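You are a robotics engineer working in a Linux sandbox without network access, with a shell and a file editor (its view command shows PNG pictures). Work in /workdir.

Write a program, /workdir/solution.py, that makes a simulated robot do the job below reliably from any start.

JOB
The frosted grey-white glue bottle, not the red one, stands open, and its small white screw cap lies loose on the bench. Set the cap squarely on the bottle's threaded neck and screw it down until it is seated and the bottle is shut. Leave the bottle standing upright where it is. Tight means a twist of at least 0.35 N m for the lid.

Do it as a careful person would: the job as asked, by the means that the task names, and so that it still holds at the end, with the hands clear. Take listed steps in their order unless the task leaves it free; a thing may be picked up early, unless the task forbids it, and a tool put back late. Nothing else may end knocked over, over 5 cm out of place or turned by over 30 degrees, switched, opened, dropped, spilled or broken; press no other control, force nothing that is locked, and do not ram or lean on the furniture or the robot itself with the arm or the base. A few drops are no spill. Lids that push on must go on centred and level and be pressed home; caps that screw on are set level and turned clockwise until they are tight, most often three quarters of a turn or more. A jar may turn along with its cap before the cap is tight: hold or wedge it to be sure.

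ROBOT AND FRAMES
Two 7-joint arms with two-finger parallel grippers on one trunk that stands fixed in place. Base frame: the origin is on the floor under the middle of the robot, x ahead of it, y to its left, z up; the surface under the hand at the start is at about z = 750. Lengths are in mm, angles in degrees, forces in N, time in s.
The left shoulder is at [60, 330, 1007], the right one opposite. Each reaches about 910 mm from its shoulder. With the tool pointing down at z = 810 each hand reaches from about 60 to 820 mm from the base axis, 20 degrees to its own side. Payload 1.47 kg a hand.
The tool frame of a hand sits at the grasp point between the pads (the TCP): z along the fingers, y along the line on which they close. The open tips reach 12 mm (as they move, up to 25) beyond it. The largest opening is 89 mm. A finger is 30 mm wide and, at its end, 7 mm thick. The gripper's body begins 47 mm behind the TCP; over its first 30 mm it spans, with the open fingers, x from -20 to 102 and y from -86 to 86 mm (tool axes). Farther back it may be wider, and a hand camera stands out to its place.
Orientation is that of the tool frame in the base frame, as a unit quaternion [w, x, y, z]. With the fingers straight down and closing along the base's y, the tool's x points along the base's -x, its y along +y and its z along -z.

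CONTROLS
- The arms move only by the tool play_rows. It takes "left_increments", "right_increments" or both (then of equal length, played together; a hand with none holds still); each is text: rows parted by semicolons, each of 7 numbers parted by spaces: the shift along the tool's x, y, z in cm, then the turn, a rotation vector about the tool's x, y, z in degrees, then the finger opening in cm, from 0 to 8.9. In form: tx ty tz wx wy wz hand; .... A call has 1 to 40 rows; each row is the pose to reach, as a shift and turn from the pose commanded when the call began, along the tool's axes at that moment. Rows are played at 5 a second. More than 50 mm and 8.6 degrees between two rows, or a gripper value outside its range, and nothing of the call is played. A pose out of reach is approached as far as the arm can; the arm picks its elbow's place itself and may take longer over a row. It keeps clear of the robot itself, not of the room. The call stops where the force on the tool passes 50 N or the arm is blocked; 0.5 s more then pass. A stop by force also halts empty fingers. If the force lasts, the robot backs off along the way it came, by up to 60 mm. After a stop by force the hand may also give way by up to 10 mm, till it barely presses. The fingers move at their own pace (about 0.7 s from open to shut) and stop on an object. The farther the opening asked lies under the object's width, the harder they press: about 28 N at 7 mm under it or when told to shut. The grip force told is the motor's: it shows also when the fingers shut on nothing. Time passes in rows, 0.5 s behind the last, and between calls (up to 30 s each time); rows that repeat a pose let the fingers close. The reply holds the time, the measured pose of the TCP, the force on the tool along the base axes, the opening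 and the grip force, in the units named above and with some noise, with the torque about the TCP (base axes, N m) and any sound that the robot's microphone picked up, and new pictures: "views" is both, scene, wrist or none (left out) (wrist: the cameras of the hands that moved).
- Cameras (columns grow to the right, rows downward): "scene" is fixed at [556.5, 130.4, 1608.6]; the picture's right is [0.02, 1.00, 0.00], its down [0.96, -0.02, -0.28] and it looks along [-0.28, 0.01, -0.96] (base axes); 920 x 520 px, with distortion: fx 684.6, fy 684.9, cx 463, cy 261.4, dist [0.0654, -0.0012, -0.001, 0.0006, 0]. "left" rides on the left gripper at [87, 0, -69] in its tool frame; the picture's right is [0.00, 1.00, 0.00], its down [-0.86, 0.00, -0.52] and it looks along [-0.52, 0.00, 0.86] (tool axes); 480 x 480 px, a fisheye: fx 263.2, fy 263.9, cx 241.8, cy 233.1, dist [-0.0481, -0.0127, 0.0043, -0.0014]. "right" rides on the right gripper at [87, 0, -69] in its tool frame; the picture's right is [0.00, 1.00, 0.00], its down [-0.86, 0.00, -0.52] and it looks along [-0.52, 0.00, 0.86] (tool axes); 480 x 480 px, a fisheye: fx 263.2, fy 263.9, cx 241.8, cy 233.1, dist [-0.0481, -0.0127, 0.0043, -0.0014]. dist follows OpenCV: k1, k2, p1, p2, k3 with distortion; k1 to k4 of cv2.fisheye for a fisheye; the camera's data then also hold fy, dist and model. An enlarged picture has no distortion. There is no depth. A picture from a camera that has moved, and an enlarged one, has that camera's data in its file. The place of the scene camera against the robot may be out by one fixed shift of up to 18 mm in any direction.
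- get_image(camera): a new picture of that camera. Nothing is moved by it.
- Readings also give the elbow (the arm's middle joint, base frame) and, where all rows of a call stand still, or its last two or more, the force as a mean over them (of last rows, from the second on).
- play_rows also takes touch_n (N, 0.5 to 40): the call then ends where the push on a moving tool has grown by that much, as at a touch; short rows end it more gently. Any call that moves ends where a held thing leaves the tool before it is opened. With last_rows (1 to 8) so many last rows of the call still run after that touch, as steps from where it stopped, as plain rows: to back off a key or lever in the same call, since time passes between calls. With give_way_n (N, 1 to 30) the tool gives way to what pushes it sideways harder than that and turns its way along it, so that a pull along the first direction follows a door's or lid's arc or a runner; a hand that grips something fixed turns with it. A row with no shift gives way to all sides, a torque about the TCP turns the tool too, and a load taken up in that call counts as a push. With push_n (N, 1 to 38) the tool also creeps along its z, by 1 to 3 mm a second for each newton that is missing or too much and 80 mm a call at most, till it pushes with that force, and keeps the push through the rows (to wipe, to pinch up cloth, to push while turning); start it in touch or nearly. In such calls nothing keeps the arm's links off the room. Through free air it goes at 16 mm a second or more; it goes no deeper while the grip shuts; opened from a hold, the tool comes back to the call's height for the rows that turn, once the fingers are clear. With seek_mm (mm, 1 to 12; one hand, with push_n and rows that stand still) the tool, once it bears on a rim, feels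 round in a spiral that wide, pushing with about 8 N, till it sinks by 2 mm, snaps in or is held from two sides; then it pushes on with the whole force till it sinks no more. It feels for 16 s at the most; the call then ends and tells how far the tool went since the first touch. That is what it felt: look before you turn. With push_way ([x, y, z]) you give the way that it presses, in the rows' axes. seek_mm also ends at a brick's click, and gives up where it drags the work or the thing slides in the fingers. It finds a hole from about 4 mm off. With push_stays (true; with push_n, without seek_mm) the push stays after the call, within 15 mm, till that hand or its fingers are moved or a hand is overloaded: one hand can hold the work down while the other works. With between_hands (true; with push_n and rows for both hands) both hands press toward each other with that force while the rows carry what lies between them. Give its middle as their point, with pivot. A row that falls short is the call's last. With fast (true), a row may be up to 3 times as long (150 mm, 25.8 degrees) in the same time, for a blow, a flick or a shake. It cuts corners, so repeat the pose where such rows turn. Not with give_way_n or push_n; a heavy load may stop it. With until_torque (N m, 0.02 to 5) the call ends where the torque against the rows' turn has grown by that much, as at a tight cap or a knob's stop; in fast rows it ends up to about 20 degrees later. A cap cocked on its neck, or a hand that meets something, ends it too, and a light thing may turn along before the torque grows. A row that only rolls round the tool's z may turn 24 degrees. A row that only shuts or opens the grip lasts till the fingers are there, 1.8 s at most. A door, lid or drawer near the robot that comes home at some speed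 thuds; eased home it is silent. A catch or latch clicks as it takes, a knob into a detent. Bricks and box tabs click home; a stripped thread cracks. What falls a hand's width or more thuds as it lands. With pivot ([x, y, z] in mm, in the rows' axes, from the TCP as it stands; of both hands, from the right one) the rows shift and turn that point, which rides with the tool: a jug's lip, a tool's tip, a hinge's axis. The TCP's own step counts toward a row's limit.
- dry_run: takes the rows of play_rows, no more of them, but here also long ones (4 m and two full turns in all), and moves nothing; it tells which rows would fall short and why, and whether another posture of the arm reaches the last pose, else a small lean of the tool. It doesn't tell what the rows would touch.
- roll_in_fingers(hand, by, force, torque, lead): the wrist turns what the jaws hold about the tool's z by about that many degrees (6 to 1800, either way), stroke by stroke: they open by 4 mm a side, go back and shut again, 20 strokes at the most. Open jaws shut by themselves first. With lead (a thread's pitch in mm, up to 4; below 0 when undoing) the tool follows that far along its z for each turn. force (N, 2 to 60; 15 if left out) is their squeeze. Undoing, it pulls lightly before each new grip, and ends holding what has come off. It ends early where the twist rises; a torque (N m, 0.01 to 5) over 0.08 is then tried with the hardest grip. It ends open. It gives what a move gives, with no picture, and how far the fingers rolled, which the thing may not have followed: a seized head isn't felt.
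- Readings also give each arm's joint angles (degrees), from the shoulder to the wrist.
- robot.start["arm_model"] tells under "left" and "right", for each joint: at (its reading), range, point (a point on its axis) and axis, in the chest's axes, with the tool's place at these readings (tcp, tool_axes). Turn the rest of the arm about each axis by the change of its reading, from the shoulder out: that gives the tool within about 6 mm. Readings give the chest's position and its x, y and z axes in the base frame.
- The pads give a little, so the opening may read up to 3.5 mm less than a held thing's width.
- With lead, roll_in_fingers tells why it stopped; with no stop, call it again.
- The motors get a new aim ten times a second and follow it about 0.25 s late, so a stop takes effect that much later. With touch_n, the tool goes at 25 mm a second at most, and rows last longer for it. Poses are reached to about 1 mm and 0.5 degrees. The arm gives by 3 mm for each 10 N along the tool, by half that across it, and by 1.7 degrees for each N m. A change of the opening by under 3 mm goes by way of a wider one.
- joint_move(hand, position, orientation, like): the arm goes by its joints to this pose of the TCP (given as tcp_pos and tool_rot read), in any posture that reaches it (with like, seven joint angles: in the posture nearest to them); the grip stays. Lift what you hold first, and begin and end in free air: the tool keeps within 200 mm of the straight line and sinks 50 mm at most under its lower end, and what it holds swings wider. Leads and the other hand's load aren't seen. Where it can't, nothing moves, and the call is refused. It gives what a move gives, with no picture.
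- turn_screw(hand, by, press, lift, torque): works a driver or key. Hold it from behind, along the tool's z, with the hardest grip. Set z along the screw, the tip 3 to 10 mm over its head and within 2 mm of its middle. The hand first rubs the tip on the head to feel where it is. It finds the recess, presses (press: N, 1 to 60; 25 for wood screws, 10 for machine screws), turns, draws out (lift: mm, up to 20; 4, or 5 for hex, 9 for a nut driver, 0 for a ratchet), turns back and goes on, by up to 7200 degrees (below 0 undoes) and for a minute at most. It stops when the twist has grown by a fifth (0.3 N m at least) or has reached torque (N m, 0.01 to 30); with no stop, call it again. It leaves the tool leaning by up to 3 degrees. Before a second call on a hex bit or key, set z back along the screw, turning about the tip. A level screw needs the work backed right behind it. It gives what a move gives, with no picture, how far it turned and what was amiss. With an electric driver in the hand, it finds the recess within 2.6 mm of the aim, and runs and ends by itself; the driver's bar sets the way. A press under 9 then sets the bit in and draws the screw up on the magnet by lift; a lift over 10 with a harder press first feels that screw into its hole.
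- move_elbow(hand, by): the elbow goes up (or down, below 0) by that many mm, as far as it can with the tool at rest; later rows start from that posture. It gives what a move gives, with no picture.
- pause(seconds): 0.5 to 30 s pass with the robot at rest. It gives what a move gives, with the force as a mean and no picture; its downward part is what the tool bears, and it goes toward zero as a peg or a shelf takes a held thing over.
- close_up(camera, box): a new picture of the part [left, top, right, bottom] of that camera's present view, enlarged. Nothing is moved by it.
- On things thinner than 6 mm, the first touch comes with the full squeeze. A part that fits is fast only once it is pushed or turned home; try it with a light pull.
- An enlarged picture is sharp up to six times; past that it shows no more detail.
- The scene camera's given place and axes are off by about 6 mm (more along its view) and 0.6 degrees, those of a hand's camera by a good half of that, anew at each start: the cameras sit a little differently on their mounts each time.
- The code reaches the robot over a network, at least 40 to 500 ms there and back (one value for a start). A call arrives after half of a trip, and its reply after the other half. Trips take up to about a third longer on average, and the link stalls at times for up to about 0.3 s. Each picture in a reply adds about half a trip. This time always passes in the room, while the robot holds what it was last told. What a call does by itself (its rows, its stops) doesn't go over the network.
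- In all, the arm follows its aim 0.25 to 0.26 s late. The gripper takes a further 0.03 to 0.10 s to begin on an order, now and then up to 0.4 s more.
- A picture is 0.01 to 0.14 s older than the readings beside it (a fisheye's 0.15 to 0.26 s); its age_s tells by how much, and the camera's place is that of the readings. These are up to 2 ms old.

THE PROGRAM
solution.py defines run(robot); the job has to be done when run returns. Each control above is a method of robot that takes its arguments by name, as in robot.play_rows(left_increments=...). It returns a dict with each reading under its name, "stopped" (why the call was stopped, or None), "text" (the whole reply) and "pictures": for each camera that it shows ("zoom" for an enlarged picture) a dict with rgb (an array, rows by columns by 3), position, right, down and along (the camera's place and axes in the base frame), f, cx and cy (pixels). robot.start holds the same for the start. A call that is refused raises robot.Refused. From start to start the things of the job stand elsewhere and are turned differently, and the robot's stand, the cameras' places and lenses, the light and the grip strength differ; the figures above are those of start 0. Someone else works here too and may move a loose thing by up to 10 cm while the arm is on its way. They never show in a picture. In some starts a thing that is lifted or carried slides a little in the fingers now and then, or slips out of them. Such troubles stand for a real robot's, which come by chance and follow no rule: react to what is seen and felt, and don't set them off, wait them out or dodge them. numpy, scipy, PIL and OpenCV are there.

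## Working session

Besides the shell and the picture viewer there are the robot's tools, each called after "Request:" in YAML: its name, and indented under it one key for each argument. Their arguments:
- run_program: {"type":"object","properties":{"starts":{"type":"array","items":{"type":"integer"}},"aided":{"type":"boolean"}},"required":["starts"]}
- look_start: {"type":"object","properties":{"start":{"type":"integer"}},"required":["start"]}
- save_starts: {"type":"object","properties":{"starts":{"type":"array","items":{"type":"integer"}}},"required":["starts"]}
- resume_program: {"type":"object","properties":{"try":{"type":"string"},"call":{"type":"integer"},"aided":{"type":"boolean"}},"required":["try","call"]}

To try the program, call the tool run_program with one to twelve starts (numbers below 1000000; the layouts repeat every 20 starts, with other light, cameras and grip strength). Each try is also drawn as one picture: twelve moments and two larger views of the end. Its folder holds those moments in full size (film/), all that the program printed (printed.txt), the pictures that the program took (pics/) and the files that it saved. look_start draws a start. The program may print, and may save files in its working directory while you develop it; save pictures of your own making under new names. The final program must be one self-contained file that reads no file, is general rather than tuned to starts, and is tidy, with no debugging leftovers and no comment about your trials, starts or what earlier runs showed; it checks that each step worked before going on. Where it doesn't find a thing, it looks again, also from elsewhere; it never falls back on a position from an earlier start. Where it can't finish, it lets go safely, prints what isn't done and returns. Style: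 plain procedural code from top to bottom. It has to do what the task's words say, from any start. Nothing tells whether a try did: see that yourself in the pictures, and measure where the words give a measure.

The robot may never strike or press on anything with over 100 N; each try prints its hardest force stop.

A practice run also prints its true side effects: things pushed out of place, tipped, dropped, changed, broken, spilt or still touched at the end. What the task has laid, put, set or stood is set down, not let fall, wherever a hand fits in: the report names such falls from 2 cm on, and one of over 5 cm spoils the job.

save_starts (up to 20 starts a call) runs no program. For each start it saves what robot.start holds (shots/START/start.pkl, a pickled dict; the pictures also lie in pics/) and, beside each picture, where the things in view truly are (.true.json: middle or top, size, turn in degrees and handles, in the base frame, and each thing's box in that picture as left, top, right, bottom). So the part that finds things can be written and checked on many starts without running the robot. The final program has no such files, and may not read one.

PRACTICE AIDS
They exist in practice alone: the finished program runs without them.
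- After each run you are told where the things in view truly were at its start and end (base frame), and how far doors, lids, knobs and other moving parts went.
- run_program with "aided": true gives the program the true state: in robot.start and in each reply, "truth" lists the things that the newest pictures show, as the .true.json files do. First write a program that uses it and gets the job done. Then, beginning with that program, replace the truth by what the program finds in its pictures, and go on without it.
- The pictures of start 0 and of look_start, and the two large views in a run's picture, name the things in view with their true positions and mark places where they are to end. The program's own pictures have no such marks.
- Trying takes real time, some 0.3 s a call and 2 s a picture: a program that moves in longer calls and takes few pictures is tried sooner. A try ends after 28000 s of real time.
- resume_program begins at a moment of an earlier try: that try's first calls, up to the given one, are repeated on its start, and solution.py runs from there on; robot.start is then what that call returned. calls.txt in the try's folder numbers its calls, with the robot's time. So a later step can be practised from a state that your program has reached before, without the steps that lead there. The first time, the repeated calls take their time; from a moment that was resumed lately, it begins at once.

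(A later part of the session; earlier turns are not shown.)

```bash
cd /workdir; wc -l dev/main.py dev/wrap.py; sed -n 1,330p dev/main.py
```

```text
  692 dev/main.py
   53 dev/wrap.py
  745 total
"""Screw the loose cap onto the open glue bottle.

One hand fetches the cap, sets it on the neck and turns it; the other holds the bottle from the
side and watches the neck with its camera. Things are found by matching their outlines to the
edges in the pictures. A step that fails raises RuntimeError: the hands then draw back, and the
work goes on from a fresh look at the bench. Lengths are in mm and angles in degrees.
"""
import cv2
import numpy as np
from scipy.spatial.transform import Rotation

UP = np.array([0.0, 0.0, 1.0])
SIDE = {"left": 1, "right": -1}
OTHER = {"left": "right", "right": "left"}

BENCH = 750
MOUTH = BENCH + 123
WAIST = BENCH + 62      # where the bottle is held
TRAVEL = BENCH + 200    # a hand at this height carries the cap clear of the bottles
SUNK, SEATED = -1, -4   # the cap's middle over the mouth: resting on the thread, and screwed home
TIGHT = 0.5             # N m, with a margin over the 0.35 that is asked for

TIPS = 25               # the fingertips beyond the TCP when they hold the cap
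PINCH = 18.5            # the cap's middle beyond the TCP in a grip from above
SHUT, AJAR, WIDE = 0, 46, 89
HOLD_LEAN = 82
HAND_BOXES = np.array([[[-16, -34, -10], [16, 34, TIPS]], [[-20, -66, -70], [20, 66, -10]],
                       [[-56, -60, -250], [40, 60, -62]], [[20, -22, -90], [102, 22, -47]]])
UPRIGHT_JOINTS = [15, -10, 0, 120, 0, 70, 15]
LOOKOUTS = [(420, 230, 0), (330, 170, 0), (530, 260, 0), (380, 380, -60)]   # left hand's x, y, yaw

# A shape is a list of turned parts: (brighter +1, darker -1 or either 0, [(radius, height), ...]).
BODY = [(0, [(25.5, -123), (27.5, -120), (27.5, -41), (25.5, -35.5), (12, -16.5)])]
NECK = [(1, [(13.4, -16.9), (13.8, -16.4), (13.8, -15.8), (13.4, -15.3)]), (0, [(11.1, -15.2), (11.1, 0)])]
CAP = [(0, [(13.85, -7.9), (13.85, 7.9)])]
BORE = [(-1, [(11.4, 8)])]
MATCH = 0.4             # the least score of an outline that counts as seen

CELL = 2.0
MAP = np.stack(np.meshgrid(np.arange(140, 780, CELL), np.arange(-600, 600, CELL), indexing="ij"), -1)
MAP = np.dstack([MAP, np.full(MAP.shape[:2], BENCH + 8.0)])


# ---- Geometry

def require(condition, complaint):
    if not condition:
        raise RuntimeError(complaint)


def unit(vector):
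    return vector / (np.linalg.norm(vector, axis=-1, keepdims=True) + 1e-9)


def toward(yaw):
    return np.array([np.cos(np.radians(yaw)), np.sin(np.radians(yaw)), 0.0])


def heading(vector):
    return np.degrees(np.arctan2(vector[1], vector[0]))


def wrap(angle):
    return (angle + 180) % 360 - 180


def level(point, z):
    return np.array([point[0], point[1], z], float)


def apart(a, b):
    return np.hypot(a[..., 0] - b[0], a[..., 1] - b[1])


def attitude(yaw, lean=0):
    """Tool axes with the camera side toward yaw and the fingers swung up to that side by lean."""
    c, s = np.cos(np.radians(lean)), np.sin(np.radians(lean))
    x, z = c * toward(yaw) + s * UP, s * toward(yaw) - c * UP
    return np.column_stack([x, np.cross(z, x), z])


def shoulder(arm):
    return np.array([60.0, 330.0 * SIDE[arm], 1007.0])


def bearing(arm, point):
    return heading(point - shoulder(arm))


def pose(reading, arm):
    w, x, y, z = reading[arm + "_tool_rot"]
    return np.array(reading[arm + "_tcp_pos"], float), Rotation.from_quat([x, y, z, w]).as_matrix()


def stance(rig, arm):
    """The hand's place, yaw and lean as measured last."""
    place, axes = pose(rig["now"], arm)
    return place, heading(np.cross(UP, axes[:, 1])), np.degrees(np.arctan2(axes[2, 0], -axes[2, 2]))


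def posture(rig, arm, target, axes, like, stiffness):
    """Joint angles near `like` for a pose, the joints' places, and how much leeway the arm has left."""
    model = rig["robot"].start["arm_model"][arm]
    joints, weight = np.array(like, float), np.diag(np.square(stiffness))
    for _ in range(30):
        turn, shift, points, lines = np.eye(3), np.array(rig["now"]["chest position"]), [], []
        for point, line, change in zip(np.array(model["point"]), unit(np.array(model["axis"])), joints - model["at"]):
            points.append(turn @ point + shift)
            lines.append(turn @ line)
            step = cv2.Rodrigues(line * np.radians(change))[0]
            turn, shift = turn @ step, shift + turn @ (point - step @ point)
        tcp = turn @ model["tcp"] + shift
        error = np.r_[target - tcp, 200 * cv2.Rodrigues(axes @ np.array(model["tool_axes"]) @ turn.T)[0].ravel()]
        slope = np.hstack([np.cross(lines, tcp - np.array(points)), 200 * np.array(lines)])
        change = np.degrees(np.linalg.solve(slope @ slope.T + weight + 100 * np.eye(7),
                                            slope @ error + weight @ np.radians(like - joints)))
        joints += change * 20 / max(20, abs(change).max())
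    low, high = np.array(model["range"]).T
    return joints, np.array(points), min(3 * (joints - low).min(), 3 * (high - joints).min(), 120 - 20 * np.linalg.norm(error))


def clearance(place, axes, bottle):
    """The gap between a hand in this pose and the bottle."""
    heights, radii = np.array([-110, -90, -70, -50, -40, -25, -10]), np.array([28, 28, 28, 28, 28, 20, 14])
    spine = ((bottle + heights[:, None] * UP - place) @ axes)[:, None]
    gaps = np.linalg.norm(spine - np.clip(spine, HAND_BOXES[:, 0], HAND_BOXES[:, 1]), axis=-1)
    return (gaps - radii[:, None]).min()


# ---- Pictures

def project(cam, points):
    x, y, z = np.moveaxis((points - cam["position"]) @ np.array([cam["right"], cam["down"], cam["along"]]).T, -1, 0)
    if cam.get("model") == "fisheye":
        off = np.hypot(x, y) + 1e-9
        angle = np.arctan2(off, z)
        scale = angle * np.polyval([*cam["dist"][::-1], 1], angle ** 2) / off
    else:
        scale = 1 / np.maximum(z, 1)
    return np.stack([cam["cx"] + cam["f"] * x * scale, cam["cy"] + cam.get("fy", cam["f"]) * y * scale], -1)


def sample(image, cam, points):
    return cv2.remap(image, project(cam, points).astype(np.float32), None, cv2.INTER_LINEAR)


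def drop_to(cam, point, z):
    """Where the line of sight through the point has the height z."""
    ray = point - cam["position"]
    return cam["position"] + ray * (z - cam["position"][2]) / ray[2]


def outline(cam, shape, centre, axis=UP, spacing=2.0):
    """Points on the shape's visible edges, their outward normals in the picture, and the contrast due."""
    eye = cam["position"] - centre
    height = eye @ axis
    near = unit(eye - height * axis + 1e-6)
    away = eye @ near
    points, tangents, signs = [], [], []
    for sign, profile in shape:
        profile = np.array([(0, profile[0][1]), *profile, (0, profile[-1][1])], float)
        faces = unit(np.diff(profile, axis=0)[:, ::-1] * [1, -1])
        for (r, z), (next_r, next_z), below, above in zip(profile[1:-1], profile[2:], faces[:-1], faces[1:]):
            a = np.linspace(-np.pi, np.pi, int(2 * np.pi * r / spacing), endpoint=False)
            sees_below, sees_above = (f[0] * (away * np.cos(a) - r) + f[1] * (height - z) > 0 for f in (below, above))
            rim = sees_below != sees_above
            shown = rim | (sees_below & (below @ above < 0.5))
            points.append(np.c_[r * np.cos(a), r * np.sin(a), 0 * a + z][shown])
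            tangents.append((np.c_[-np.sin(a), np.cos(a), 0 * a] * np.where(sees_above, 1, -1)[:, None])[shown])
            signs.append(sign * rim[shown])
            cos = (r - above[1] * (height - z) / (above[0] + 1e-9)) / (away + 1e-9)
            if next_r > 0 and abs(cos) < 1:
                share = np.linspace(0, 1, 2 * int(np.hypot(next_r - r, next_z - z) / spacing) + 1)[1::2, None]
                for way in (1, -1):
                    out = np.array([cos, way * np.sqrt(1 - cos ** 2), 0])
                    flank = (next_r - r) * out + (next_z - z) * UP
                    points.append(r * out + z * UP + share * flank)
                    tangents.append(way * unit(flank) + 0 * share)
                    signs.append(np.full(len(share), sign))
    frame = np.array([near, np.cross(axis, near), axis])
    points, tangents = centre + np.vstack(points) @ frame, np.vstack(tangents) @ frame
    along = project(cam, points + 0.1 * tangents) - project(cam, points)
    return points, unit(along[:, ::-1] * [-1, 1]), np.concatenate(signs)


def gradients(cam, blur):
    """The picture's gradients, scaled so that an edge reads as its relative contrast."""
    grey = cv2.GaussianBlur(np.log(cam["rgb"].mean(2, dtype=np.float32) + 12), (0, 0), blur)
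    return np.dstack([cv2.Sobel(grey, -1, 1, 0), cv2.Sobel(grey, -1, 0, 1)]) * float(0.31 * np.hypot(blur, 0.8))


def match(cam, gradient, edges, shifts):
    """For each shift of the outline, how well the picture's edges run along it (1 at best)."""
    points, normals, signs = edges
    found = sample(gradient, cam, points + shifts[:, None])
    across = found[..., 0] * normals[:, 0] + found[..., 1] * normals[:, 1]
    along = found[..., 0] * normals[:, 1] - found[..., 1] * normals[:, 0]
    agreement = np.where(signs == 0, abs(across) - abs(along), -signs * across)
    return (agreement / np.sqrt(across ** 2 + along ** 2 + 0.08 ** 2)).mean(1)


def lattice(counts):
    return np.stack(np.meshgrid(*[np.arange(-n, n + 1.0) for n in counts]), -1).reshape(-1, 3)


def peaks(points, scores, spacing, count):
    """The best few (score, point) pairs that lie well apart."""
    found, scores = [], scores.copy()
    while len(found) < count and scores.max() > -1:
        best = scores.argmax()
        found.append((scores[best], points[best]))
        scores[np.linalg.norm(points - points[best], axis=1) < spacing] = -1
    return found


def fit(cam, shape, guess, span, axis=UP, depth=12, step=1.2, finest=0.15, rivals=4):
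    """(score, place) of the shape within span across the line of sight and depth along it."""
    ray = unit(guess - cam["position"])
    across = unit(np.cross(ray, cam["down"]))
    basis = np.array([across, np.cross(ray, across), 3 * ray])
    pixels = cam["f"] / np.linalg.norm(guess - cam["position"])
    counts, found = np.ceil(np.array([span, span, depth / 3]) / step), [(0, guess)]
    while step >= finest:
        shifts = lattice(counts) * step @ basis
        gradient = gradients(cam, max(1.0, 0.4 * step * pixels))
        scores = [match(cam, gradient, outline(cam, shape, place, axis), shifts) for _, place in found]
        found = peaks(np.vstack([place + shifts for _, place in found]), np.concatenate(scores), 4, rivals)
        step, counts = step / 2, np.where(counts > 0, 3, 0)
    return found[0]


def fit_loose_cap(cam, guess):
    """(score, middle, axis) of a cap that lies flat or on its side; the axis points to the end in view."""
    score, place = fit(cam, CAP, level(guess, BENCH + 8), 20, finest=0.3)
    flat = score, drop_to(cam, place, BENCH + 8), UP
    if score > 0.6:
        return flat
    place, yaw = level(guess, BENCH + 14), 0
    for turns, span, depth, step in ((range(0, 180, 15), 20, 0, 1.5), (range(-9, 10, 3), 2, 12, 0.75)):
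        tries = [(*fit(cam, CAP, place, span, toward(yaw + turn), depth, step, step / 2, 1), yaw + turn) for turn in turns]
        score, place, yaw = max(tries, key=lambda entry: entry[0])
    axis = toward(yaw) * np.sign(toward(yaw) @ (cam["position"] - place))
    return flat if flat[0] > score else (score, drop_to(cam, place, BENCH + 14), axis)


def is_red(cam, bottle):
    ring = np.array([[bottle + 22 * toward(yaw) - 35 * UP for yaw in range(0, 360, 15)]])
    red, green, _ = np.median(sample(cam["rgb"], cam, ring)[0], 0) / np.median(cam["rgb"], (0, 1))
    return red > 1.3 * green


def bottle_candidates(cam):
    gradient, shifts = gradients(cam, 1.2), lattice((7, 7, 0)) * 3
    tiles = [level(point, MOUTH) for point in MAP[11::22, 11::22].reshape(-1, 3)]
    tiles = [tile for tile in tiles if unit(tile - cam["position"]) @ cam["along"] > 0.45]
    scores = [match(cam, gradient, outline(cam, BODY + NECK, tile, spacing=4), shifts) for tile in tiles]
    return peaks(np.vstack([tile + shifts for tile in tiles]), np.concatenate(scores), 40, 3)


def bench_map(cam):
    """For each cell of MAP: whether it shows the bench, and how much darker than the bench around it."""
    grey = sample(cam["rgb"].mean(2).astype(np.uint8), cam, MAP)
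    around = cv2.medianBlur(grey, 85) + 1.0
    lit = around > 0.55 * np.percentile(around, 95)
    return lit, np.clip(1 - grey / around, -0.1, 0.2) * lit


def cap_candidates(cams, bottle):
    """Small dark-rimmed spots on bare bench."""
    radius = CELL * np.hypot(*np.mgrid[-20:21, -20:21])
    spot, ring = radius < 20, (radius > 27) & (radius < 40)
    scores = 0
    for cam in cams:
        lit, dark = bench_map(cam)
        hidden = np.array([drop_to(cam, point, BENCH + 8) for point in outline(cam, BODY + NECK, bottle)[0]])
        cv2.fillConvexPoly(dark, cv2.convexHull(((hidden - MAP[0, 0])[:, 1::-1] / CELL).astype(np.int32)), 0)
        inside = cv2.filter2D(abs(dark), -1, spot / spot.sum())
        outside = cv2.filter2D(np.where(lit, np.maximum(dark, -0.3 * dark), 0.06), -1, ring / ring.sum())
        scores = scores + np.maximum(0, inside - 3 * outside)
    return [entry for entry in peaks(MAP.reshape(-1, 3), scores.ravel(), 35, 6) if entry[0] > 0.01]


def free_room(cams, bottle, cap):
    """For each cell of MAP, the distance to the nearest thing or edge of the bench."""
    bare = np.zeros(MAP.shape[:2], bool)
    for lit, dark in map(bench_map, cams):
        bare |= lit & (cv2.dilate(cv2.blur(dark, (3, 3)), np.ones((9, 9))) < 0.15)
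    if cap is not None:
        bare |= apart(MAP, cap) < 45
    bare &= apart(MAP, bottle) > 30
    return CELL * cv2.distanceTransform(np.pad(bare, 1).astype(np.uint8), cv2.DIST_L2, 5)[1:-1, 1:-1]


# ---- Moves

def play(rig, arm, rows, **options):
    """Play rows of (shift, turn) at the hand's present opening; tell why they stopped, if they did."""
    rows = [[*np.divide(row[:3], 10), *row[3:], rig["gap"][arm] / 10] for row in rows]
    text = "; ".join(" ".join(f"{value:.3f}" for value in row) for row in rows)
    rig["now"] = rig["robot"].play_rows(**{arm + "_increments": text}, **options)
    return rig["now"]["stopped"]


def fingers(rig, arm, gap):
    rig["gap"][arm] = gap
    play(rig, arm, np.zeros((2, 6)))
    return rig["now"][arm + "_finger_gap"]


def glide(rig, arm, target, yaw, lean=0, pace=40, **options):
    """Ease the hand along a straight line; the wrist rolls the way that keeps it inside its range."""
    place, *angles = stance(rig, arm)
    ends = np.array([[*place, *angles], [*target, yaw, lean]])
    for end in ends:
        end[3] = bearing(arm, end[:3]) + wrap(end[3] - bearing(arm, end[:3]))
    change = ends[1] - ends[0]
    count = int(2 + 1.5 * max(np.linalg.norm(change[:3]) / pace, np.linalg.norm(change[3:]) / 8))
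    if count > 38:
        half = ends.mean(0)
        return (glide(rig, arm, half[:3], *half[3:], pace, **options)
                or glide(rig, arm, target, yaw, lean, pace, **options))
    axes = pose(rig["now"], arm)[1]
    share = np.minimum(np.arange(1, count + 3) / count, 1)[:, None]
    path = ends[0] + change * share ** 2 * (3 - 2 * share)
    turns = [Rotation.from_matrix(axes.T @ attitude(*point[3:])).as_rotvec(degrees=True) for point in path]
    return play(rig, arm, np.hstack([(path[:, :3] - place) @ axes, turns]), **options)


def move(rig, arm, target, yaw, lean=0, within=3.0, **options):
    for _ in range(3):
```

```bash
cd /workdir; sed -n 330,800p dev/main.py
```

```text
    for _ in range(3):
        stopped = glide(rig, arm, target, yaw, lean, **options)
        require(not stopped, stopped)
        miss = np.linalg.norm(pose(rig["now"], arm)[0] - target)
        if miss < within:
            break
    require(miss < 3, f"the {arm} hand does not reach its place")


def roll(rig, arm, angle, rate, **options):
    """Turn the hand clockwise about its own axis, by rate in each row."""
    count = int(np.ceil(abs(angle) / rate))
    return play(rig, arm, [[0, 0, 0, 0, 0, angle * min(row / count, 1)] for row in range(1, count + 3)], **options)


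def swing(rig, arm, target, yaw, lean, joints):
    x, y, z, w = Rotation.from_matrix(attitude(yaw, lean)).as_quat().tolist()
    rig["now"] = rig["robot"].joint_move(hand=arm, position=[float(value) for value in target],
                                         orientation=[w, x, y, z], like=[float(value) for value in joints])
    require(not rig["now"]["stopped"], rig["now"]["stopped"])


def park(rig, arm):
    swing(rig, arm, [300, 360 * SIDE[arm], 1080], -150 * SIDE[arm], 0, [28, -51, -20, 135, -15, 94, -136])


def look(rig, arm, point, radius):
    """An enlarged picture of the point from the hand's camera."""
    start = rig["robot"].start
    (start_place, start_axes), (place, axes) = pose(start, arm), pose(rig["now"], arm)
    cam = start["pictures"][arm]
    point = start_place + start_axes @ axes.T @ (point - place)
    half = np.clip(cam["f"] * radius / np.linalg.norm(point - cam["position"]), 40, 90)
    middle = np.clip(project(cam, point), half, len(cam["rgb"]) - half)
    box = [int(value) for value in (*(middle - half), *(middle + half))]
    return rig["robot"].close_up(camera=arm, box=box)["pictures"]["zoom"]


def carries_cap(rig, arm):
    return rig["load"] is not None and rig["load"]["arm"] == arm and rig["now"][arm + "_finger_gap"] > 10


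def draw_back(rig, arm):
    """Let go of anything but the carried cap, and lift the hand clear."""
    place, yaw, lean = stance(rig, arm)
    holder = lean > HOLD_LEAN - 10
    if rig["gap"][arm] == SHUT and not carries_cap(rig, arm):
        fingers(rig, arm, WIDE if holder else AJAR)
    if place[2] < TRAVEL - 5:
        if holder:
            glide(rig, arm, place - 90 * toward(yaw), yaw, lean, pace=25)
            place = place - 130 * toward(yaw)
        glide(rig, arm, level(place, TRAVEL + 50 * holder), yaw, lean)


# ---- Finding the bottle and the cap

def nearer_arm(rig, point):
    return min(SIDE, key=lambda arm: apart(pose(rig["now"], arm)[0], point))


def find_bottle(rig, cams):
    """The middle of the open bottle's mouth, confirmed in an enlarged picture, or None."""
    for _, guess in sorted(sum(map(bottle_candidates, cams), []), key=lambda entry: -entry[0]):
        cam = look(rig, nearer_arm(rig, guess), guess - 25 * UP, 65)
        score, place = fit(cam, NECK, guess, 18, finest=0.3)
        if score > MATCH and not is_red(cam, place):
            return drop_to(cam, place, MOUTH)
    return None


def find_cap(rig, cams, bottle):
    """The loose cap's middle and axis, confirmed in an enlarged picture, or None."""
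    for _, guess in cap_candidates(cams, bottle):
        first = nearer_arm(rig, guess)
        for arm in (first, OTHER[first]):
            score, place, axis = fit_loose_cap(look(rig, arm, guess, 45), guess)
            if score > MATCH + 0.05 and apart(place, bottle) > 30:
                return place, axis
    return None


def survey(rig):
    """Look over the bench, from one place after another, for the bottle and for the cap unless it is in hand."""
    for x, y, yaw in LOOKOUTS:
        for arm in sorted(SIDE, key=lambda arm: SIDE[arm] * pose(rig["now"], arm)[0][1]):
            swing(rig, arm, [x, y * SIDE[arm], 1060], yaw * SIDE[arm], 0, UPRIGHT_JOINTS)
        cams = [rig["robot"].get_image(camera=arm)["pictures"][arm] for arm in SIDE]
        bottle = find_bottle(rig, cams)
        if bottle is None:
            continue
        if any(carries_cap(rig, arm) for arm in SIDE):
            return bottle, None, free_room(cams, bottle, None)
        cap = find_cap(rig, cams, bottle)
        if cap is not None:
            return bottle, cap, free_room(cams, bottle, cap[0])
    raise LookupError("the open glue bottle is not to be seen" if bottle is None else "the loose cap is not to be seen")


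def opposite_looks(rig, arm, point, yaw):
    """Two pictures from above with the hand turned half round between them: the camera's error cancels."""
    middle = bearing(arm, point)
    first = np.clip((yaw - middle) % 180, 35, 145)
    for turn in (first - 180, first):
        move(rig, arm, level(point, TRAVEL), middle + turn)
        yield look(rig, arm, point, 42)


def locate(rig, arm, shape, guess, complaint):
    places = []
    for cam in opposite_looks(rig, arm, guess, bearing(arm, guess) + 90):
        score, place = fit(cam, shape, guess, 22)
        require(score > MATCH, complaint)
        places.append(drop_to(cam, place, guess[2]))
    require(apart(*places) < 32, complaint)
    return np.mean(places, 0)


def inspect_cap(rig, arm, guess, axis, bottle):
    """The loose cap's middle and the way its opening faces."""
    places, axes, bores = [], [], []
    for cam in opposite_looks(rig, arm, guess, heading(bottle - guess) + 90 if axis[2] else heading(axis)):
        score, place, axis = fit_loose_cap(cam, guess)
        require(score > MATCH, "the cap is no longer where it was")
        places.append(place)
        axes.append(axis)
        bores.append(fit(cam, BORE, place, 3, axis, step=0.6, finest=0.3)[0])
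    require(apart(*places) < 28 and abs(axes[0] @ axes[1]) > 0.95, "the cap has moved")
    if axis[2]:
        return np.mean(places, 0), UP if np.mean(bores) > 0.55 else -UP
    return np.mean(places, 0), unit(axes[0] - axes[1]) * np.sign(bores[0] - bores[1])


def see(rig, arm, shape, guess, complaint, axis=UP, span=12):
    """Where the hand's camera sees a thing that is expected at the guess."""
    score, place = fit(look(rig, arm, guess - 5 * UP, 22 + span), shape, guess, span, axis)
    require(score > MATCH, complaint)
    return place


# ---- Handling the loose cap

def plan_pick(rig, arm, cap, opening, bottle):
    """How to take the cap: yaw, lean, its middle in the tool frame, and the lean for laying it down.

    An upright cap with room around it is taken from straight above and is ready to go on. Any
    other is taken with the hand leaning, and laid down again on open bench; where it lies the
    wrong way up, the opposite lean then tips it over by a quarter turn.
    """
    yaws = bearing(arm, cap) + np.arange(-150, 151, 15)
    if opening[2] < 0:
        options = [(0, yaw, 0, (0, 0, PINCH), 0) for yaw in yaws] + [(22, yaw, -30, (6, 0, 22.5), -30) for yaw in yaws]
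    elif opening[2] > 0:
        options = [(0, yaw, -36, (4, 0, 24.5), 58) for yaw in yaws]
    else:
        options = [(0, heading(-opening), -30, (0, 0, 20), 50)]
        options += [(22, heading(-opening) + turn, -30, (0, 0, 20), -30) for turn in (90, 180, 270)]
    rated = []
    for detour, yaw, lean, grip, lay in options:
        axes, turn = attitude(yaw, lean), wrap(yaw - bearing(arm, cap))
        place = cap - axes @ grip
        like = [*UPRIGHT_JOINTS[:6], SIDE[arm] * turn]
        leeway, gap = posture(rig, arm, place, axes, like, [1, 1, 6, 1, 1, 1, 1])[2], clearance(place, axes, bottle)
        if leeway > 20 and gap > 3:
            rated.append((min(gap, 30) + min(leeway, 60) / 10 - abs(turn) / 40 - detour, yaw, lean, grip, lay))
    require(rated, "the hand cannot get at the cap")
    return max(rated)[1:]


def take_cap(rig, arm, cap, yaw, lean=0, grip=(0, 0, PINCH), lay=0, axis=UP):
    """Come down on the cap, with a last look on the way, and grip it."""
    place = cap - attitude(yaw, lean) @ grip
    fingers(rig, arm, AJAR)
    move(rig, arm, level(place, TRAVEL), yaw, lean)
    move(rig, arm, place + 40 * UP, yaw, lean, within=1)
    see(rig, arm, CAP, cap, "the cap is no longer under the hand", axis)
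    move(rig, arm, place, yaw, lean, within=1, touch_n=5)
    require(13 < fingers(rig, arm, SHUT) < 30, "the fingers have missed the cap")
    rig["load"] = {"arm": arm, "grip": grip, "lay": lay}


def open_spot(arm, room, near):
    """A place on open bench, within easy reach of the arm and as near to the given point as that allows."""
    reach = apart(MAP, shoulder(arm))
    rating = np.minimum(room, 150) - 0.3 * apart(MAP, near) - abs(reach - np.clip(reach, 400, 560))
    return MAP.reshape(-1, 3)[rating.argmax()]


def lay_cap_down(rig, arm, bottle, room):
    """Lower the cap on open bench till it touches, and let go."""
    grip, lean = rig["load"]["grip"], rig["load"]["lay"]
    spot = open_spot(arm, room, np.array([bottle[0], 0])) + 6 * UP
    yaw = bearing(arm, spot)
    if lean:
        ways = [(yaw + turn, attitude(yaw + turn, lean)) for turn in (-70, 70)]
        yaw = max(ways, key=lambda way: apart(spot - 150 * way[1][:, 2], bottle))[0]
    place = spot - attitude(yaw, lean) @ grip
    require(clearance(place, attitude(yaw, lean), bottle) > 15, "there is no room to lay the cap down")
    move(rig, arm, level(place, TRAVEL), yaw, lean)
    move(rig, arm, place + 20 * UP, yaw, lean)
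    require(glide(rig, arm, place - 25 * UP, yaw, lean, pace=3, touch_n=2), "the cap has not met the bench")
    glide(rig, arm, pose(rig["now"], arm)[0] + 0.5 * UP, yaw, lean)
    rig["load"] = None
    draw_back(rig, arm)


# ---- Holding the bottle

def plan_hold(rig, arm, bottle):
    """The heading for a grip from the side that leaves the arm most leeway, and the joints to begin with."""
    rated = []
    for like, slants in (([50, 45, -35, 120, 120, 95, -140], (35, 45, 55, 65)),
                         ([-5, 58, 48, 112, 40, 65, -140], (65, 75, 85, 95))):
        for slant in slants:
            yaw = bearing(arm, bottle) - SIDE[arm] * slant
            joints, stiffness, margins = like, [1, 6, 6, 1, 12, 6, 22], []
            for back, rise in ((0, 0), (110, 0), (130, 95), (150, 190)):
                place = level(bottle, WAIST + rise) - back * toward(yaw)
                joints, points, leeway = posture(rig, arm, place, attitude(yaw, HOLD_LEAN), joints, stiffness)
                stiffness = [5] * 7
                upper_arm, forearm, wrist = np.linspace(points[0], points[3], 9), np.linspace(points[3], points[4], 9), points[4]
                margins += [leeway, apart(upper_arm, (-110, 0)).min() - 100, apart(forearm, bottle).min() - 130,
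                            2 * (wrist[2] - BENCH - 100), max(560, bottle[0] + 100) - wrist[0],
                            340 - 2 * joints[3], 2 * abs(joints[5])]
            rated.append((min(margins), yaw, joints))
    return max(rated, key=lambda entry: entry[0])[1:]


def hold_bottle(rig, arm, bottle, yaw, joints):
    """Come at the bottle from the side, making sure at each stage that it is still there, and grip it."""
    waist, way = level(bottle, WAIST), toward(yaw)
    fingers(rig, arm, WIDE)
    swing(rig, arm, waist - 150 * way + 190 * UP, yaw, HOLD_LEAN, joints)
    for back in (110, 50, 6):
        see(rig, arm, NECK, bottle, "the bottle is no longer where it was")
        move(rig, arm, waist - back * way, yaw, HOLD_LEAN, within=1)
    require(49 < fingers(rig, arm, SHUT) < 58, "the fingers have missed the bottle")


# ---- Capping

def set_cap(rig, arm, bottle, neck, yaw):
    """Line the carried cap up with the neck, as the holder's camera sees both, lower it and let go."""
    def offset():
        require(carries_cap(rig, arm), "the cap has slipped out of the fingers")
        expected = neck + pose(rig["now"], arm)[0] - PINCH * UP - bottle
        return see(rig, OTHER[arm], CAP, expected, "the cap does not show between the fingers", span=18) - neck

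    move(rig, arm, level(bottle, TRAVEL), yaw)
    move(rig, arm, bottle + (PINCH + 23) * UP, yaw, within=1)
    for _ in range(5):
        error = offset() - 13 * UP
        if np.hypot(*error[:2]) < 0.6 and abs(error[2]) < 2:
            break
        move(rig, arm, pose(rig["now"], arm)[0] - np.clip(error, -12, 12), yaw, within=0.6)
    glide(rig, arm, pose(rig["now"], arm)[0] - 19 * UP, yaw, pace=2, touch_n=3)
    if offset()[2] > 5:
        play(rig, arm, np.zeros((4, 6)), push_n=5, seek_mm=6)
    rest = offset()
    require(np.hypot(*rest[:2]) < 4 and rest[2] < 9, "the cap has not gone onto the neck")
    glide(rig, arm, pose(rig["now"], arm)[0] + 0.5 * UP, yaw)
    rig["load"] = None
    draw_back(rig, arm)


def twist(rig, arm):
    """The torque on the cap, as both wrists feel it."""
    return (rig["now"][arm + "_wrist_torque"][2] - rig["now"][OTHER[arm] + "_wrist_torque"][2]) / 2


def wrist_angle(rig, arm):
    """How far the wrist is wound anticlockwise from the middle of its range."""
    return SIDE[arm] * rig["now"][arm + "_joint angles"][6]


def screw_cap(rig, arm, cap, run_in):
    """One stroke of the wrist, quick over the free run of the thread; the twist that it ends with."""
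    take_cap(rig, arm, cap, stance(rig, arm)[1] + 150 - wrist_angle(rig, arm))
    rig["load"] = None
    snug = run_in and roll(rig, arm, 220, 10, push_n=4, until_torque=0.2)
    while not snug and wrist_angle(rig, arm) > -135:
        snug = roll(rig, arm, min(80, 145 + wrist_angle(rig, arm)), 2.5, push_n=4, until_torque=0.2)
    torque = 0
    for _ in range(12):
        if not snug or torque > TIGHT or wrist_angle(rig, arm) < -168:
            break
        stopped = roll(rig, arm, 3, 3)
        require(not stopped, stopped)
        torque = twist(rig, arm)
    draw_back(rig, arm)
    return torque


def cap_bottle(rig, arm, bottle, yaw):
    """With the bottle held, put the cap on and screw it home."""
    holder = OTHER[arm]
    neck = see(rig, holder, NECK, bottle, "the neck does not show")
    torque = 0
    for _ in range(7):
        if carries_cap(rig, arm):
            try:
                set_cap(rig, arm, bottle, neck, yaw)
            except RuntimeError as trouble:
                print("Trying again:", trouble)
                draw_back(rig, arm)
                continue
        seat = see(rig, holder, CAP, neck + 2 * UP, "the cap has fallen") - neck
        if torque > TIGHT - 0.08 and seat[2] < SEATED + 1.2:
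            return
        cap = locate(rig, arm, CAP, bottle + seat, "the cap does not show on the neck")
        if seat[2] < SUNK + 2:
            torque = screw_cap(rig, arm, level(cap, MOUTH + min(SUNK, seat[2] + 0.5)), seat[2] > SUNK - 1.5)
        else:
            take_cap(rig, arm, cap, yaw)
            draw_back(rig, arm)
    raise LookupError("the cap does not screw down tight")


def work(rig):
    """One go at the job; False where it has only moved the cap to a better place or turned it over."""
    bottle, cap, room = survey(rig)
    capper = "left" if bottle[1] > 0 else "right"
    holder = OTHER[capper]
    if cap is None:
        arm = rig["load"]["arm"]
    else:
        arm = capper if apart(cap[0], shoulder(capper)) < 675 else holder
    park(rig, OTHER[arm])
    if arm == capper:
        bottle = locate(rig, arm, NECK, bottle, "the bottle is no longer where it was")
    if cap is not None:
        place, opening = inspect_cap(rig, arm, *cap, bottle)
        take_cap(rig, arm, place, *plan_pick(rig, arm, place, opening, bottle), opening)
        draw_back(rig, arm)
        require(carries_cap(rig, arm), "the cap has slipped out of the fingers")
    if arm != capper or rig["load"]["lay"]:
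        lay_cap_down(rig, arm, bottle, room)
        return False

    yaw, joints = plan_hold(rig, holder, bottle)
    cap_yaw = min((yaw, yaw + 180), key=lambda angle: abs(wrap(angle - bearing(capper, bottle))))
    beyond = ((MAP - bottle) @ toward(yaw) > 40) & (apart(MAP, bottle) < 130)
    move(rig, capper, level(MAP[beyond][room[beyond].argmax()], TRAVEL), cap_yaw)
    hold_bottle(rig, holder, bottle, yaw, joints)
    cap_bottle(rig, capper, bottle, cap_yaw)
    return True


def run(robot):
    rig = {"robot": robot, "now": robot.start, "gap": {"left": WIDE, "right": WIDE}, "load": None}
    for _ in range(10):
        try:
            done = work(rig)
        except (RuntimeError, robot.Refused) as trouble:
            print("Starting over:", trouble)
            done = False
        except LookupError as trouble:
            print("Not done:", trouble)
            done = True
        for arm in sorted(SIDE, key=lambda arm: stance(rig, arm)[2]):
            draw_back(rig, arm)
        if done:
            return
```

```bash
cd /workdir; cat dev/wrap.py; ls runs; ls dev
```

```text
# ---------- development wrapper
import pickle as _pk, time as _time, traceback as _tb
_LOG=[];_T=[];_S={'t':0,'truth':None,'n':0}
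def _f(x):
    if isinstance(x,np.ndarray): return str(np.round(x,1).tolist()) if x.size<8 else 'arr'
    if isinstance(x,(float,np.floating)): return f'{x:.2f}'
    if isinstance(x,(tuple,list)): return '('+','.join(_f(v) for v in x)+')' if len(x)<9 else 'list'
    if isinstance(x,dict): return ''
    return str(x)
def _tr():
    out=''
    for t in _S['truth'] or []:
        if t['name']=='glue bottle' or t['name']=='lid' and not(t['centre'][2]==878 and t['centre'][0]>640): out+=f" {t['name'][0]}{[int(v) for v in t['centre']]}/{t['tilt']}"
    return out
def _trace(name):
    g=globals()[name]
    def h(*a,**k):
        try: r=g(*a,**k)
        except Exception as e:
            _T.append(f"{_S['t']:.0f} #{_S['n']} {name} !! {e}");raise
        rig=a[0];extra=''
        if name in('roll','glide','fingers'):
            n=rig['now'];m=a[1]
            if name=='glide' and not (r or k): return r
            extra=f"{n[m+'_tcp_pos']} F{n[m+'_ft_force']} Tz{n[m+'_wrist_torque'][2]},{n[OTHER[m]+'_wrist_torque'][2]} ff{n[m+'_finger_force']} q{[int(v) for v in n[m+'_joint angles']]}"
        if name in('see','locate','inspect_cap','find_cap','find_bottle'): extra=f"sc{_f(_S['sc'])} true"+_tr()
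        _S['sc']=[] if name in('see','locate','inspect_cap','find_cap','find_bottle') else _S.get('sc',[])
        args=' '.join(_f(v) for v in a if not(isinstance(v,str) and ' ' in v) and not(isinstance(v,list)))
        _T.append(f"{_S['t']:.0f} #{_S['n']} {name} {args} -> {_f(r)[:70]} {extra}");return r
    globals()[name]=h
for _n in 'see locate inspect_cap find_cap find_bottle plan_pick plan_hold roll glide fingers screw_cap open_spot'.split(): _trace(_n)
_fit=fit
def fit(cam,shape,guess,span,axis=UP,*a,**k):
    r=_fit(cam,shape,guess,span,axis,*a,**k)
    if not a: _S.setdefault('sc',[]).append(r[0]);cam.setdefault('fits',[]).append((shape,r[1],axis,r[0],guess))
    return r
_run=run
def run(robot):
    class P: pass
    p=P();p.start=robot.start;p.Refused=robot.Refused
    def mk(name):
        def g(**k):
            r=getattr(robot,name)(**k);_S['t']=r.get('t',_S['t']);_S['n']+=1
            if 'seek_mm' in k: _T.append(f"{_S['t']:.0f} seek {r['stopped']} {[v for n,v in r.items() if 'went' in n]}")
            if name in('get_image','close_up'): _S['truth']=r.get('truth');_LOG.append((str(_S['n']),k['camera'],r))
            return r
        return g
    for name in 'play_rows joint_move get_image close_up pause roll_in_fingers dry_run'.split(): setattr(p,name,mk(name))
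    try: globals().get('_test',_run)(p)
    finally:
        open('trace.txt','w').write('\n'.join(_T)+'\n');_pk.dump(_LOG,open('log.pkl','wb'))
        print('seek',sum(' seek ' in t for t in _T),[t.split('->')[1].strip() for t in _T if 'screw_cap' in t and '->' in t])
002_start14
003_start14
004_start14
005_start14
006_start14
007_start14
008_start0
008_start1
008_start12
008_start17
008_start6
008_start9
009_start10
009_start11
009_start13
009_start19
009_start2
009_start3
009_start4
009_start5
009_start7
009_start8
010_start17
010_start8
011_start3
011_start8
012_start0
012_start1
012_start11
012_start15
012_start16
012_start18
012_start19
012_start4
blob.py
cls.py
e1.py
e2.py
e3.py
e4.py
e5.py
e6.py
e7.py
e8.py
f1.py
fitdims.py
kin.py
kin2.py
kin3.py
kin4.py
lib.py
main.py
mont.py
mot.py
off1.py
off2.py
ov.py
rel.py
sheet.py
tp.py
vis0.py
vis1.py
vis2.py
vis3.py
wide.py
wrap.py
```

```bash
cd /workdir; cat runs/012_start0/trace.txt | cut -c1-230; echo; for d in runs/011* runs/012*; do echo $d; grep -E " see | locate | inspect_cap | find_" $d/trace.txt | sed -E 's/^([0-9]+) #[0-9]+ ([a-z_]+) .* sc(\([^)]*\)|list).*/\2\3/' | tr '\n' ' '; echo; done
```

```text
8 #5 find_bottle  -> [489.1, 156.8, 873.0] sc(0.77) true g[493, 156, 811]/0 l[470, -20, 758]/0
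8 #6 find_cap  [489.1, 156.8, 873.0] -> ([465.3, -16.9, 758.0],[0.0, 0.0, 1.0]) sc(0.77) true g[493, 156, 811]/0 l[470, -20, 758]/0
34 #11 locate  left [489.1, 156.8, 873.0] -> [492.7, 156.0, 873.0] sc(0.71,0.71) true g[493, 156, 811]/0 l[470, -20, 758]/0
56 #16 inspect_cap  left [465.3, -16.9, 758.0] [0.0, 0.0, 1.0] [492.7, 156.0, 873.0] -> ([469.5, -19.9, 758.0],[-0.0, -0.0, -1.0]) sc(0.78,0.16,0.77,0.12) true g[493, 156, 811]/0 l[470, -20, 758]/0
56 #16 plan_pick  left [469.5, -19.9, 758.0] [-0.0, -0.0, -1.0] [492.7, 156.0, 873.0] -> (-40.51,0,(0,0,18.50),0) 
59 #17 fingers  left 46 -> 45.80 [464.2, -15.6, 950.0] F[0.1, 0.0, -0.3] Tz0.01,-0.01 ff0.0 q[39, 12, 1, 104, 0, 62, 35]
66 #21 see  left [469.5, -19.9, 758.0] [-0.0, -0.0, -1.0] -> [466.8, -18.4, 752.4] sc(0.63) true g[493, 156, 811]/0 l[470, -20, 758]/0
69 #22 glide  left [469.5, -19.9, 776.5] -40.51 0 -> None [468.2, -19.7, 775.7] F[-0.7, 0.0, 0.1] Tz-0.01,-0.02 ff0.0 q[39, 28, 1, 112, -1, 38, 1]
71 #23 glide  left [469.5, -19.9, 776.5] -40.51 0 -> None [469.6, -20.9, 777.3] F[-0.8, 0.2, 0.5] Tz-0.02,-0.01 ff0.0 q[38, 28, 1, 112, -1, 39, 0]
72 #24 glide  left [469.5, -19.9, 776.5] -40.51 0 -> None [469.7, -19.8, 776.0] F[-0.3, 0.1, 0.1] Tz-0.04,0.02 ff0.0 q[39, 28, 1, 112, -1, 39, 1]
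74 #25 fingers  left 0 -> 27.10 [469.8, -19.3, 776.2] F[-0.2, 0.2, 0.9] Tz-0.02,0.01 ff27.7 q[39, 28, 1, 112, -1, 39, 1]
76 #26 plan_hold  right [492.7, 156.0, 873.0] -> (93.32,[63.5, 21.5, -55.5, 122.8, 101.4, 92.1, -133.7]) 
82 #28 fingers  right 89 -> 88.50 [299.9, -359.9, 1079.7] F[-0.4, 0.1, -0.3] Tz-0.02,0.02 ff0.1 q[27, -51, -20, 135, -15, 93, -136]
85 #30 see  right [492.7, 156.0, 873.0] -> [489.7, 159.3, 866.4] sc(0.74) true g[493, 156, 811]/0 l[471, 282, 934]/0
90 #33 see  right [492.7, 156.0, 873.0] -> [489.8, 159.7, 867.3] sc(0.63) true g[493, 156, 811]/0 l[471, 282, 934]/0
94 #36 see  right [492.7, 156.0, 873.0] -> [490.5, 159.2, 867.4] sc(0.69) true g[493, 156, 811]/0 l[471, 282, 934]/0
100 #39 fingers  right 0 -> 54.40 [493.4, 149.9, 812.5] F[-1.1, -0.5, 1.2] Tz0.01,-0.03 ff27.7 q[57, 50, -31, 107, 124, 87, -145]
100 #40 see  right [492.7, 156.0, 873.0] -> [490.8, 158.5, 867.5] sc(0.68) true g[493, 156, 811]/0 l[471, 282, 934]/0
105 #43 see  right [490.4, 158.8, 890.3] -> [489.8, 158.3, 892.3] sc(0.57) true g[493, 156, 811]/0 l[492, 155, 898]/0
107 #45 see  right [491.4, 158.7, 878.1] -> [491.3, 158.8, 879.5] sc(0.56) true g[493, 156, 811]/0 l[493, 155, 885]/0
109 #47 see  right [491.4, 158.2, 879.0] -> [491.3, 158.0, 880.7] sc(0.56) true g[493, 156, 811]/0 l[493, 155, 886]/0
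114 #51 see  right [490.5, 158.5, 879.1] -> [490.4, 158.3, 880.9] sc(0.55) true g[493, 156, 811]/0 l[493, 155, 887]/0
117 #52 glide  left [492.5, 156.0, 884.1] 273.32 -> stopped in row 8 (left hand): the force on the tool changed by as much [492.5, 155.8, 897.3] F[0.4, 0.1, 0.0] Tz-0.02,-0.01 ff27.6 q[25, 4, -3, 124, 0, 51, -64]
117 #53 see  right [490.5, 158.3, 873.3] -> [490.4, 158.2, 875.0] sc(0.55) true g[493, 156, 811]/0 l[493, 155, 881]/0
121 seek stopped in row 4 (left hand): it sank and bears again, or is held from two sides; the commanded pose is now the measured one [[-0.5, 0.9, -9.2]]
121 #55 see  right [490.7, 159.1, 864.2] -> [490.0, 159.2, 865.3] sc(0.57) true g[493, 156, 812]/0 l[493, 156, 872]/0
124 #57 fingers  left 46 -> 46.30 [492.8, 156.6, 888.2] F[-0.7, 0.1, 0.0] Tz-0.03,0.03 ff0.1 q[25, 4, -3, 125, 0, 50, -64]
126 #59 see  right [490.8, 158.5, 869.5] -> [490.6, 159.3, 865.4] sc(0.63) true g[493, 156, 812]/0 l[493, 156, 872]/0
138 #63 locate  left [492.6, 156.8, 870.9] -> [492.6, 156.0, 870.9] sc(0.55,0.68) true g[493, 156, 812]/0 l[493, 156, 872]/0
140 #64 fingers  left 46 -> 46.30 [493.1, 155.9, 949.9] F[0.4, -0.8, 0.1] Tz-0.01,0.01 ff0.1 q[23, 0, -1, 119, 0, 59, 89]
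145 #67 see  left [492.6, 156.0, 871.4] [0.0, 0.0, 1.0] -> [496.0, 153.2, 864.6] sc(0.65) true g[493, 156, 812]/0 l[493, 156, 872]/0
148 #68 glide  left [492.6, 156.0, 889.9] 128.28 0 -> None [492.3, 155.3, 889.8] F[0.1, 0.0, 0.1] Tz-0.02,0.03 ff0.0 q[23, 4, -1, 124, 0, 50, 150]
150 #69 fingers  left 0 -> 27.20 [492.7, 154.9, 890.0] F[1.1, 2.6, 0.5] Tz0.04,0.01 ff28.4 q[23, 4, -1, 124, 0, 50, 150]
155 #70 roll  left 220 10 -> None [492.8, 155.1, 887.4] F[2.1, 2.7, 2.9] Tz0.03,-0.01 ff27.8 q[12, 5, 9, 124, -1, 50, -68]
159 #71 roll  left 76.10 2.50 -> stopped in row 13 (left hand): the torque grew by the amount asked; th [492.6, 154.8, 887.1] F[0.8, 1.1, 0.8] Tz-0.13,0.09 ff28.5 q[11, 5, 10, 124, -1, 50, -98]
160 #72 roll  left 3 3 -> None [493.1, 155.0, 887.1] F[0.5, -0.4, 0.3] Tz0.29,-0.28 ff27.6 q[11, 5, 11, 124, -1, 50, -100]
161 #73 roll  left 3 3 -> None [493.1, 155.0, 887.1] F[0.2, 0.7, -0.5] Tz0.33,-0.34 ff28.1 q[11, 5, 11, 124, -1, 50, -103]
163 #74 roll  left 3 3 -> None [493.2, 155.1, 887.0] F[-0.8, -0.7, 0.3] Tz0.43,-0.4 ff27.5 q[11, 5, 11, 124, -1, 49, -106]
164 #75 roll  left 3 3 -> None [493.2, 155.1, 887.0] F[0.5, -0.6, 0.4] Tz0.49,-0.51 ff27.6 q[10, 5, 11, 124, -1, 49, -109]
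165 #76 roll  left 3 3 -> None [493.3, 155.3, 887.0] F[0.4, 0.1, -0.3] Tz0.55,-0.53 ff27.8 q[10, 5, 11, 124, -1, 49, -112]
166 #77 fingers  left 46 -> 45.60 [493.3, 155.3, 887.0] F[0.5, -0.2, -0.2] Tz0.0,0.01 ff0.2 q[10, 5, 11, 124, -1, 49, -113]
168 #78 screw_cap  left [492.6, 156.0, 871.4] True -> 0.54 
168 #79 see  right [490.8, 158.5, 869.5] -> [490.4, 157.4, 863.0] sc(0.64) true g[493, 155, 812]/0 l[493, 155, 869]/0
170 #80 fingers  right 89 -> 88.30 [493.1, 148.7, 812.4] F[1.5, 0.1, -0.9] Tz0.01,0.03 ff0.0 q[57, 50, -31, 107, 125, 86, -145]
173 #81 glide  right [497.9, 58.8, 812.4] 93.06 82.14 -> None [498.6, 59.7, 813.2] F[0.4, -0.3, -0.4] Tz0.02,-0.03 ff0.1 q[51, 48, -35, 115, 117, 95, -149]

runs/011_start3
find_bottle(0.81) find_cap(0.84) locate(0.71,0.74) inspect_cap(0.79,0.15,0.77,0.09) see(0.65) see(0.72) see(0.62) see(0.71) see(0.71) see(0.48) see(0.54) see(0.52) see(0.53) see(0.54) see(0.65) locate(0.53,0.68) see(0.65) see(0.63) 
runs/011_start8
find_bottle(0.71) find_cap(0.78) locate(0.68,0.76) inspect_cap(0.75,0.17,0.76,0.12) see(0.64) see(0.74) see(0.60) see(0.71) see(0.69) see(0.47) see(0.48) see(0.51) see(0.45) see(0.48) see(0.49) see(0.48) see(0.62) locate(0.58,0.71) see(0.62) see(0.62) 
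runs/012_start0
find_bottle(0.77) find_cap(0.77) locate(0.71,0.71) inspect_cap(0.78,0.16,0.77,0.12) see(0.63) see(0.74) see(0.63) see(0.69) see(0.68) see(0.57) see(0.56) see(0.56) see(0.55) see(0.55) see(0.57) see(0.63) locate(0.55,0.68) see(0.65) see(0.64) 
runs/012_start1
find_bottle(0.87) find_cap(0.74) locate(0.66,0.77) inspect_cap(0.76,0.14,0.77,0.10) see(0.61) see(0.88) see(0.66) see(0.73) see(0.74) see(0.67) see(0.59) see(0.57) see(0.56) see(0.61) see(0.61) see(0.62) locate(0.65,0.78) see(0.69) see(0.66) 
runs/012_start11
find_bottle(0.81) find_cap(0.73) locate(0.72,0.78) inspect_cap(0.77,0.14,0.76,0.11) see(0.63) see(0.70) see(0.66) see(0.68) see(0.66) see(0.60) see(0.62) see(0.62) see(0.63) see(0.62) see(0.66) locate(0.62,0.72) see(0.55) see(0.74) 
runs/012_start15
find_bottle(0.84) find_cap(0.77) locate(0.72,0.71) inspect_cap(0.79,0.14,0.77,0.10) see(0.71) see(0.74) see(0.60) see(0.71) see(0.69) see(0.67) see(0.58) see(0.57) see(0.55) see(0.57) see(0.59) locate(0.59,0.68) see(0.61) see(0.57) 
runs/012_start16
find_bottle(0.86) find_cap(0.81) locate(0.79,0.79) inspect_cap(0.79,0.14,0.77,0.11) see(0.61) see(0.68) see(0.58) see(0.68) see(0.69) see(0.60) see(0.56) see(0.55) see(0.52) see(0.53) see(0.49) see(0.48) see(0.62) locate(0.58,0.71) see(0.63) see(0.67) 
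runs/012_start18
find_bottle(0.67) find_cap(0.76) locate(0.73,0.75) inspect_cap(0.81,0.16,0.78,0.09) see(0.62) see(0.74) see(0.60) see(0.68) see(0.66) see(0.57) see(0.53) see(0.56) see(0.58) see(0.59) see(0.58) see(0.53) locate(0.56,0.71) see(0.62) see(0.56) 
runs/012_start19
find_bottle(0.52) find_cap(0.76) locate(0.65,0.83) inspect_cap(0.79,0.15,0.75,0.10) see(0.58) see(0.87) see(0.66) see(0.65) see(0.84) see(0.53) see(0.60) see(0.58) see(0.58) see(0.61) locate(0.65,0.73) see(0.63) see(0.64) 
runs/012_start4
find_bottle(0.81) find_cap(0.77) locate(0.72,0.77) inspect_cap(0.77,0.13,0.75,0.11) see(0.60) see(0.72) see(0.69) see(0.74) see(0.75) see(0.57) see(0.64) see(0.56) see(0.56) see(0.63) locate(0.57,0.70) see(0.57) see(0.69) 
```

```bash
cd /workdir; cat dev/main.py dev/wrap.py > solution.py
```

```text
(no output)
```

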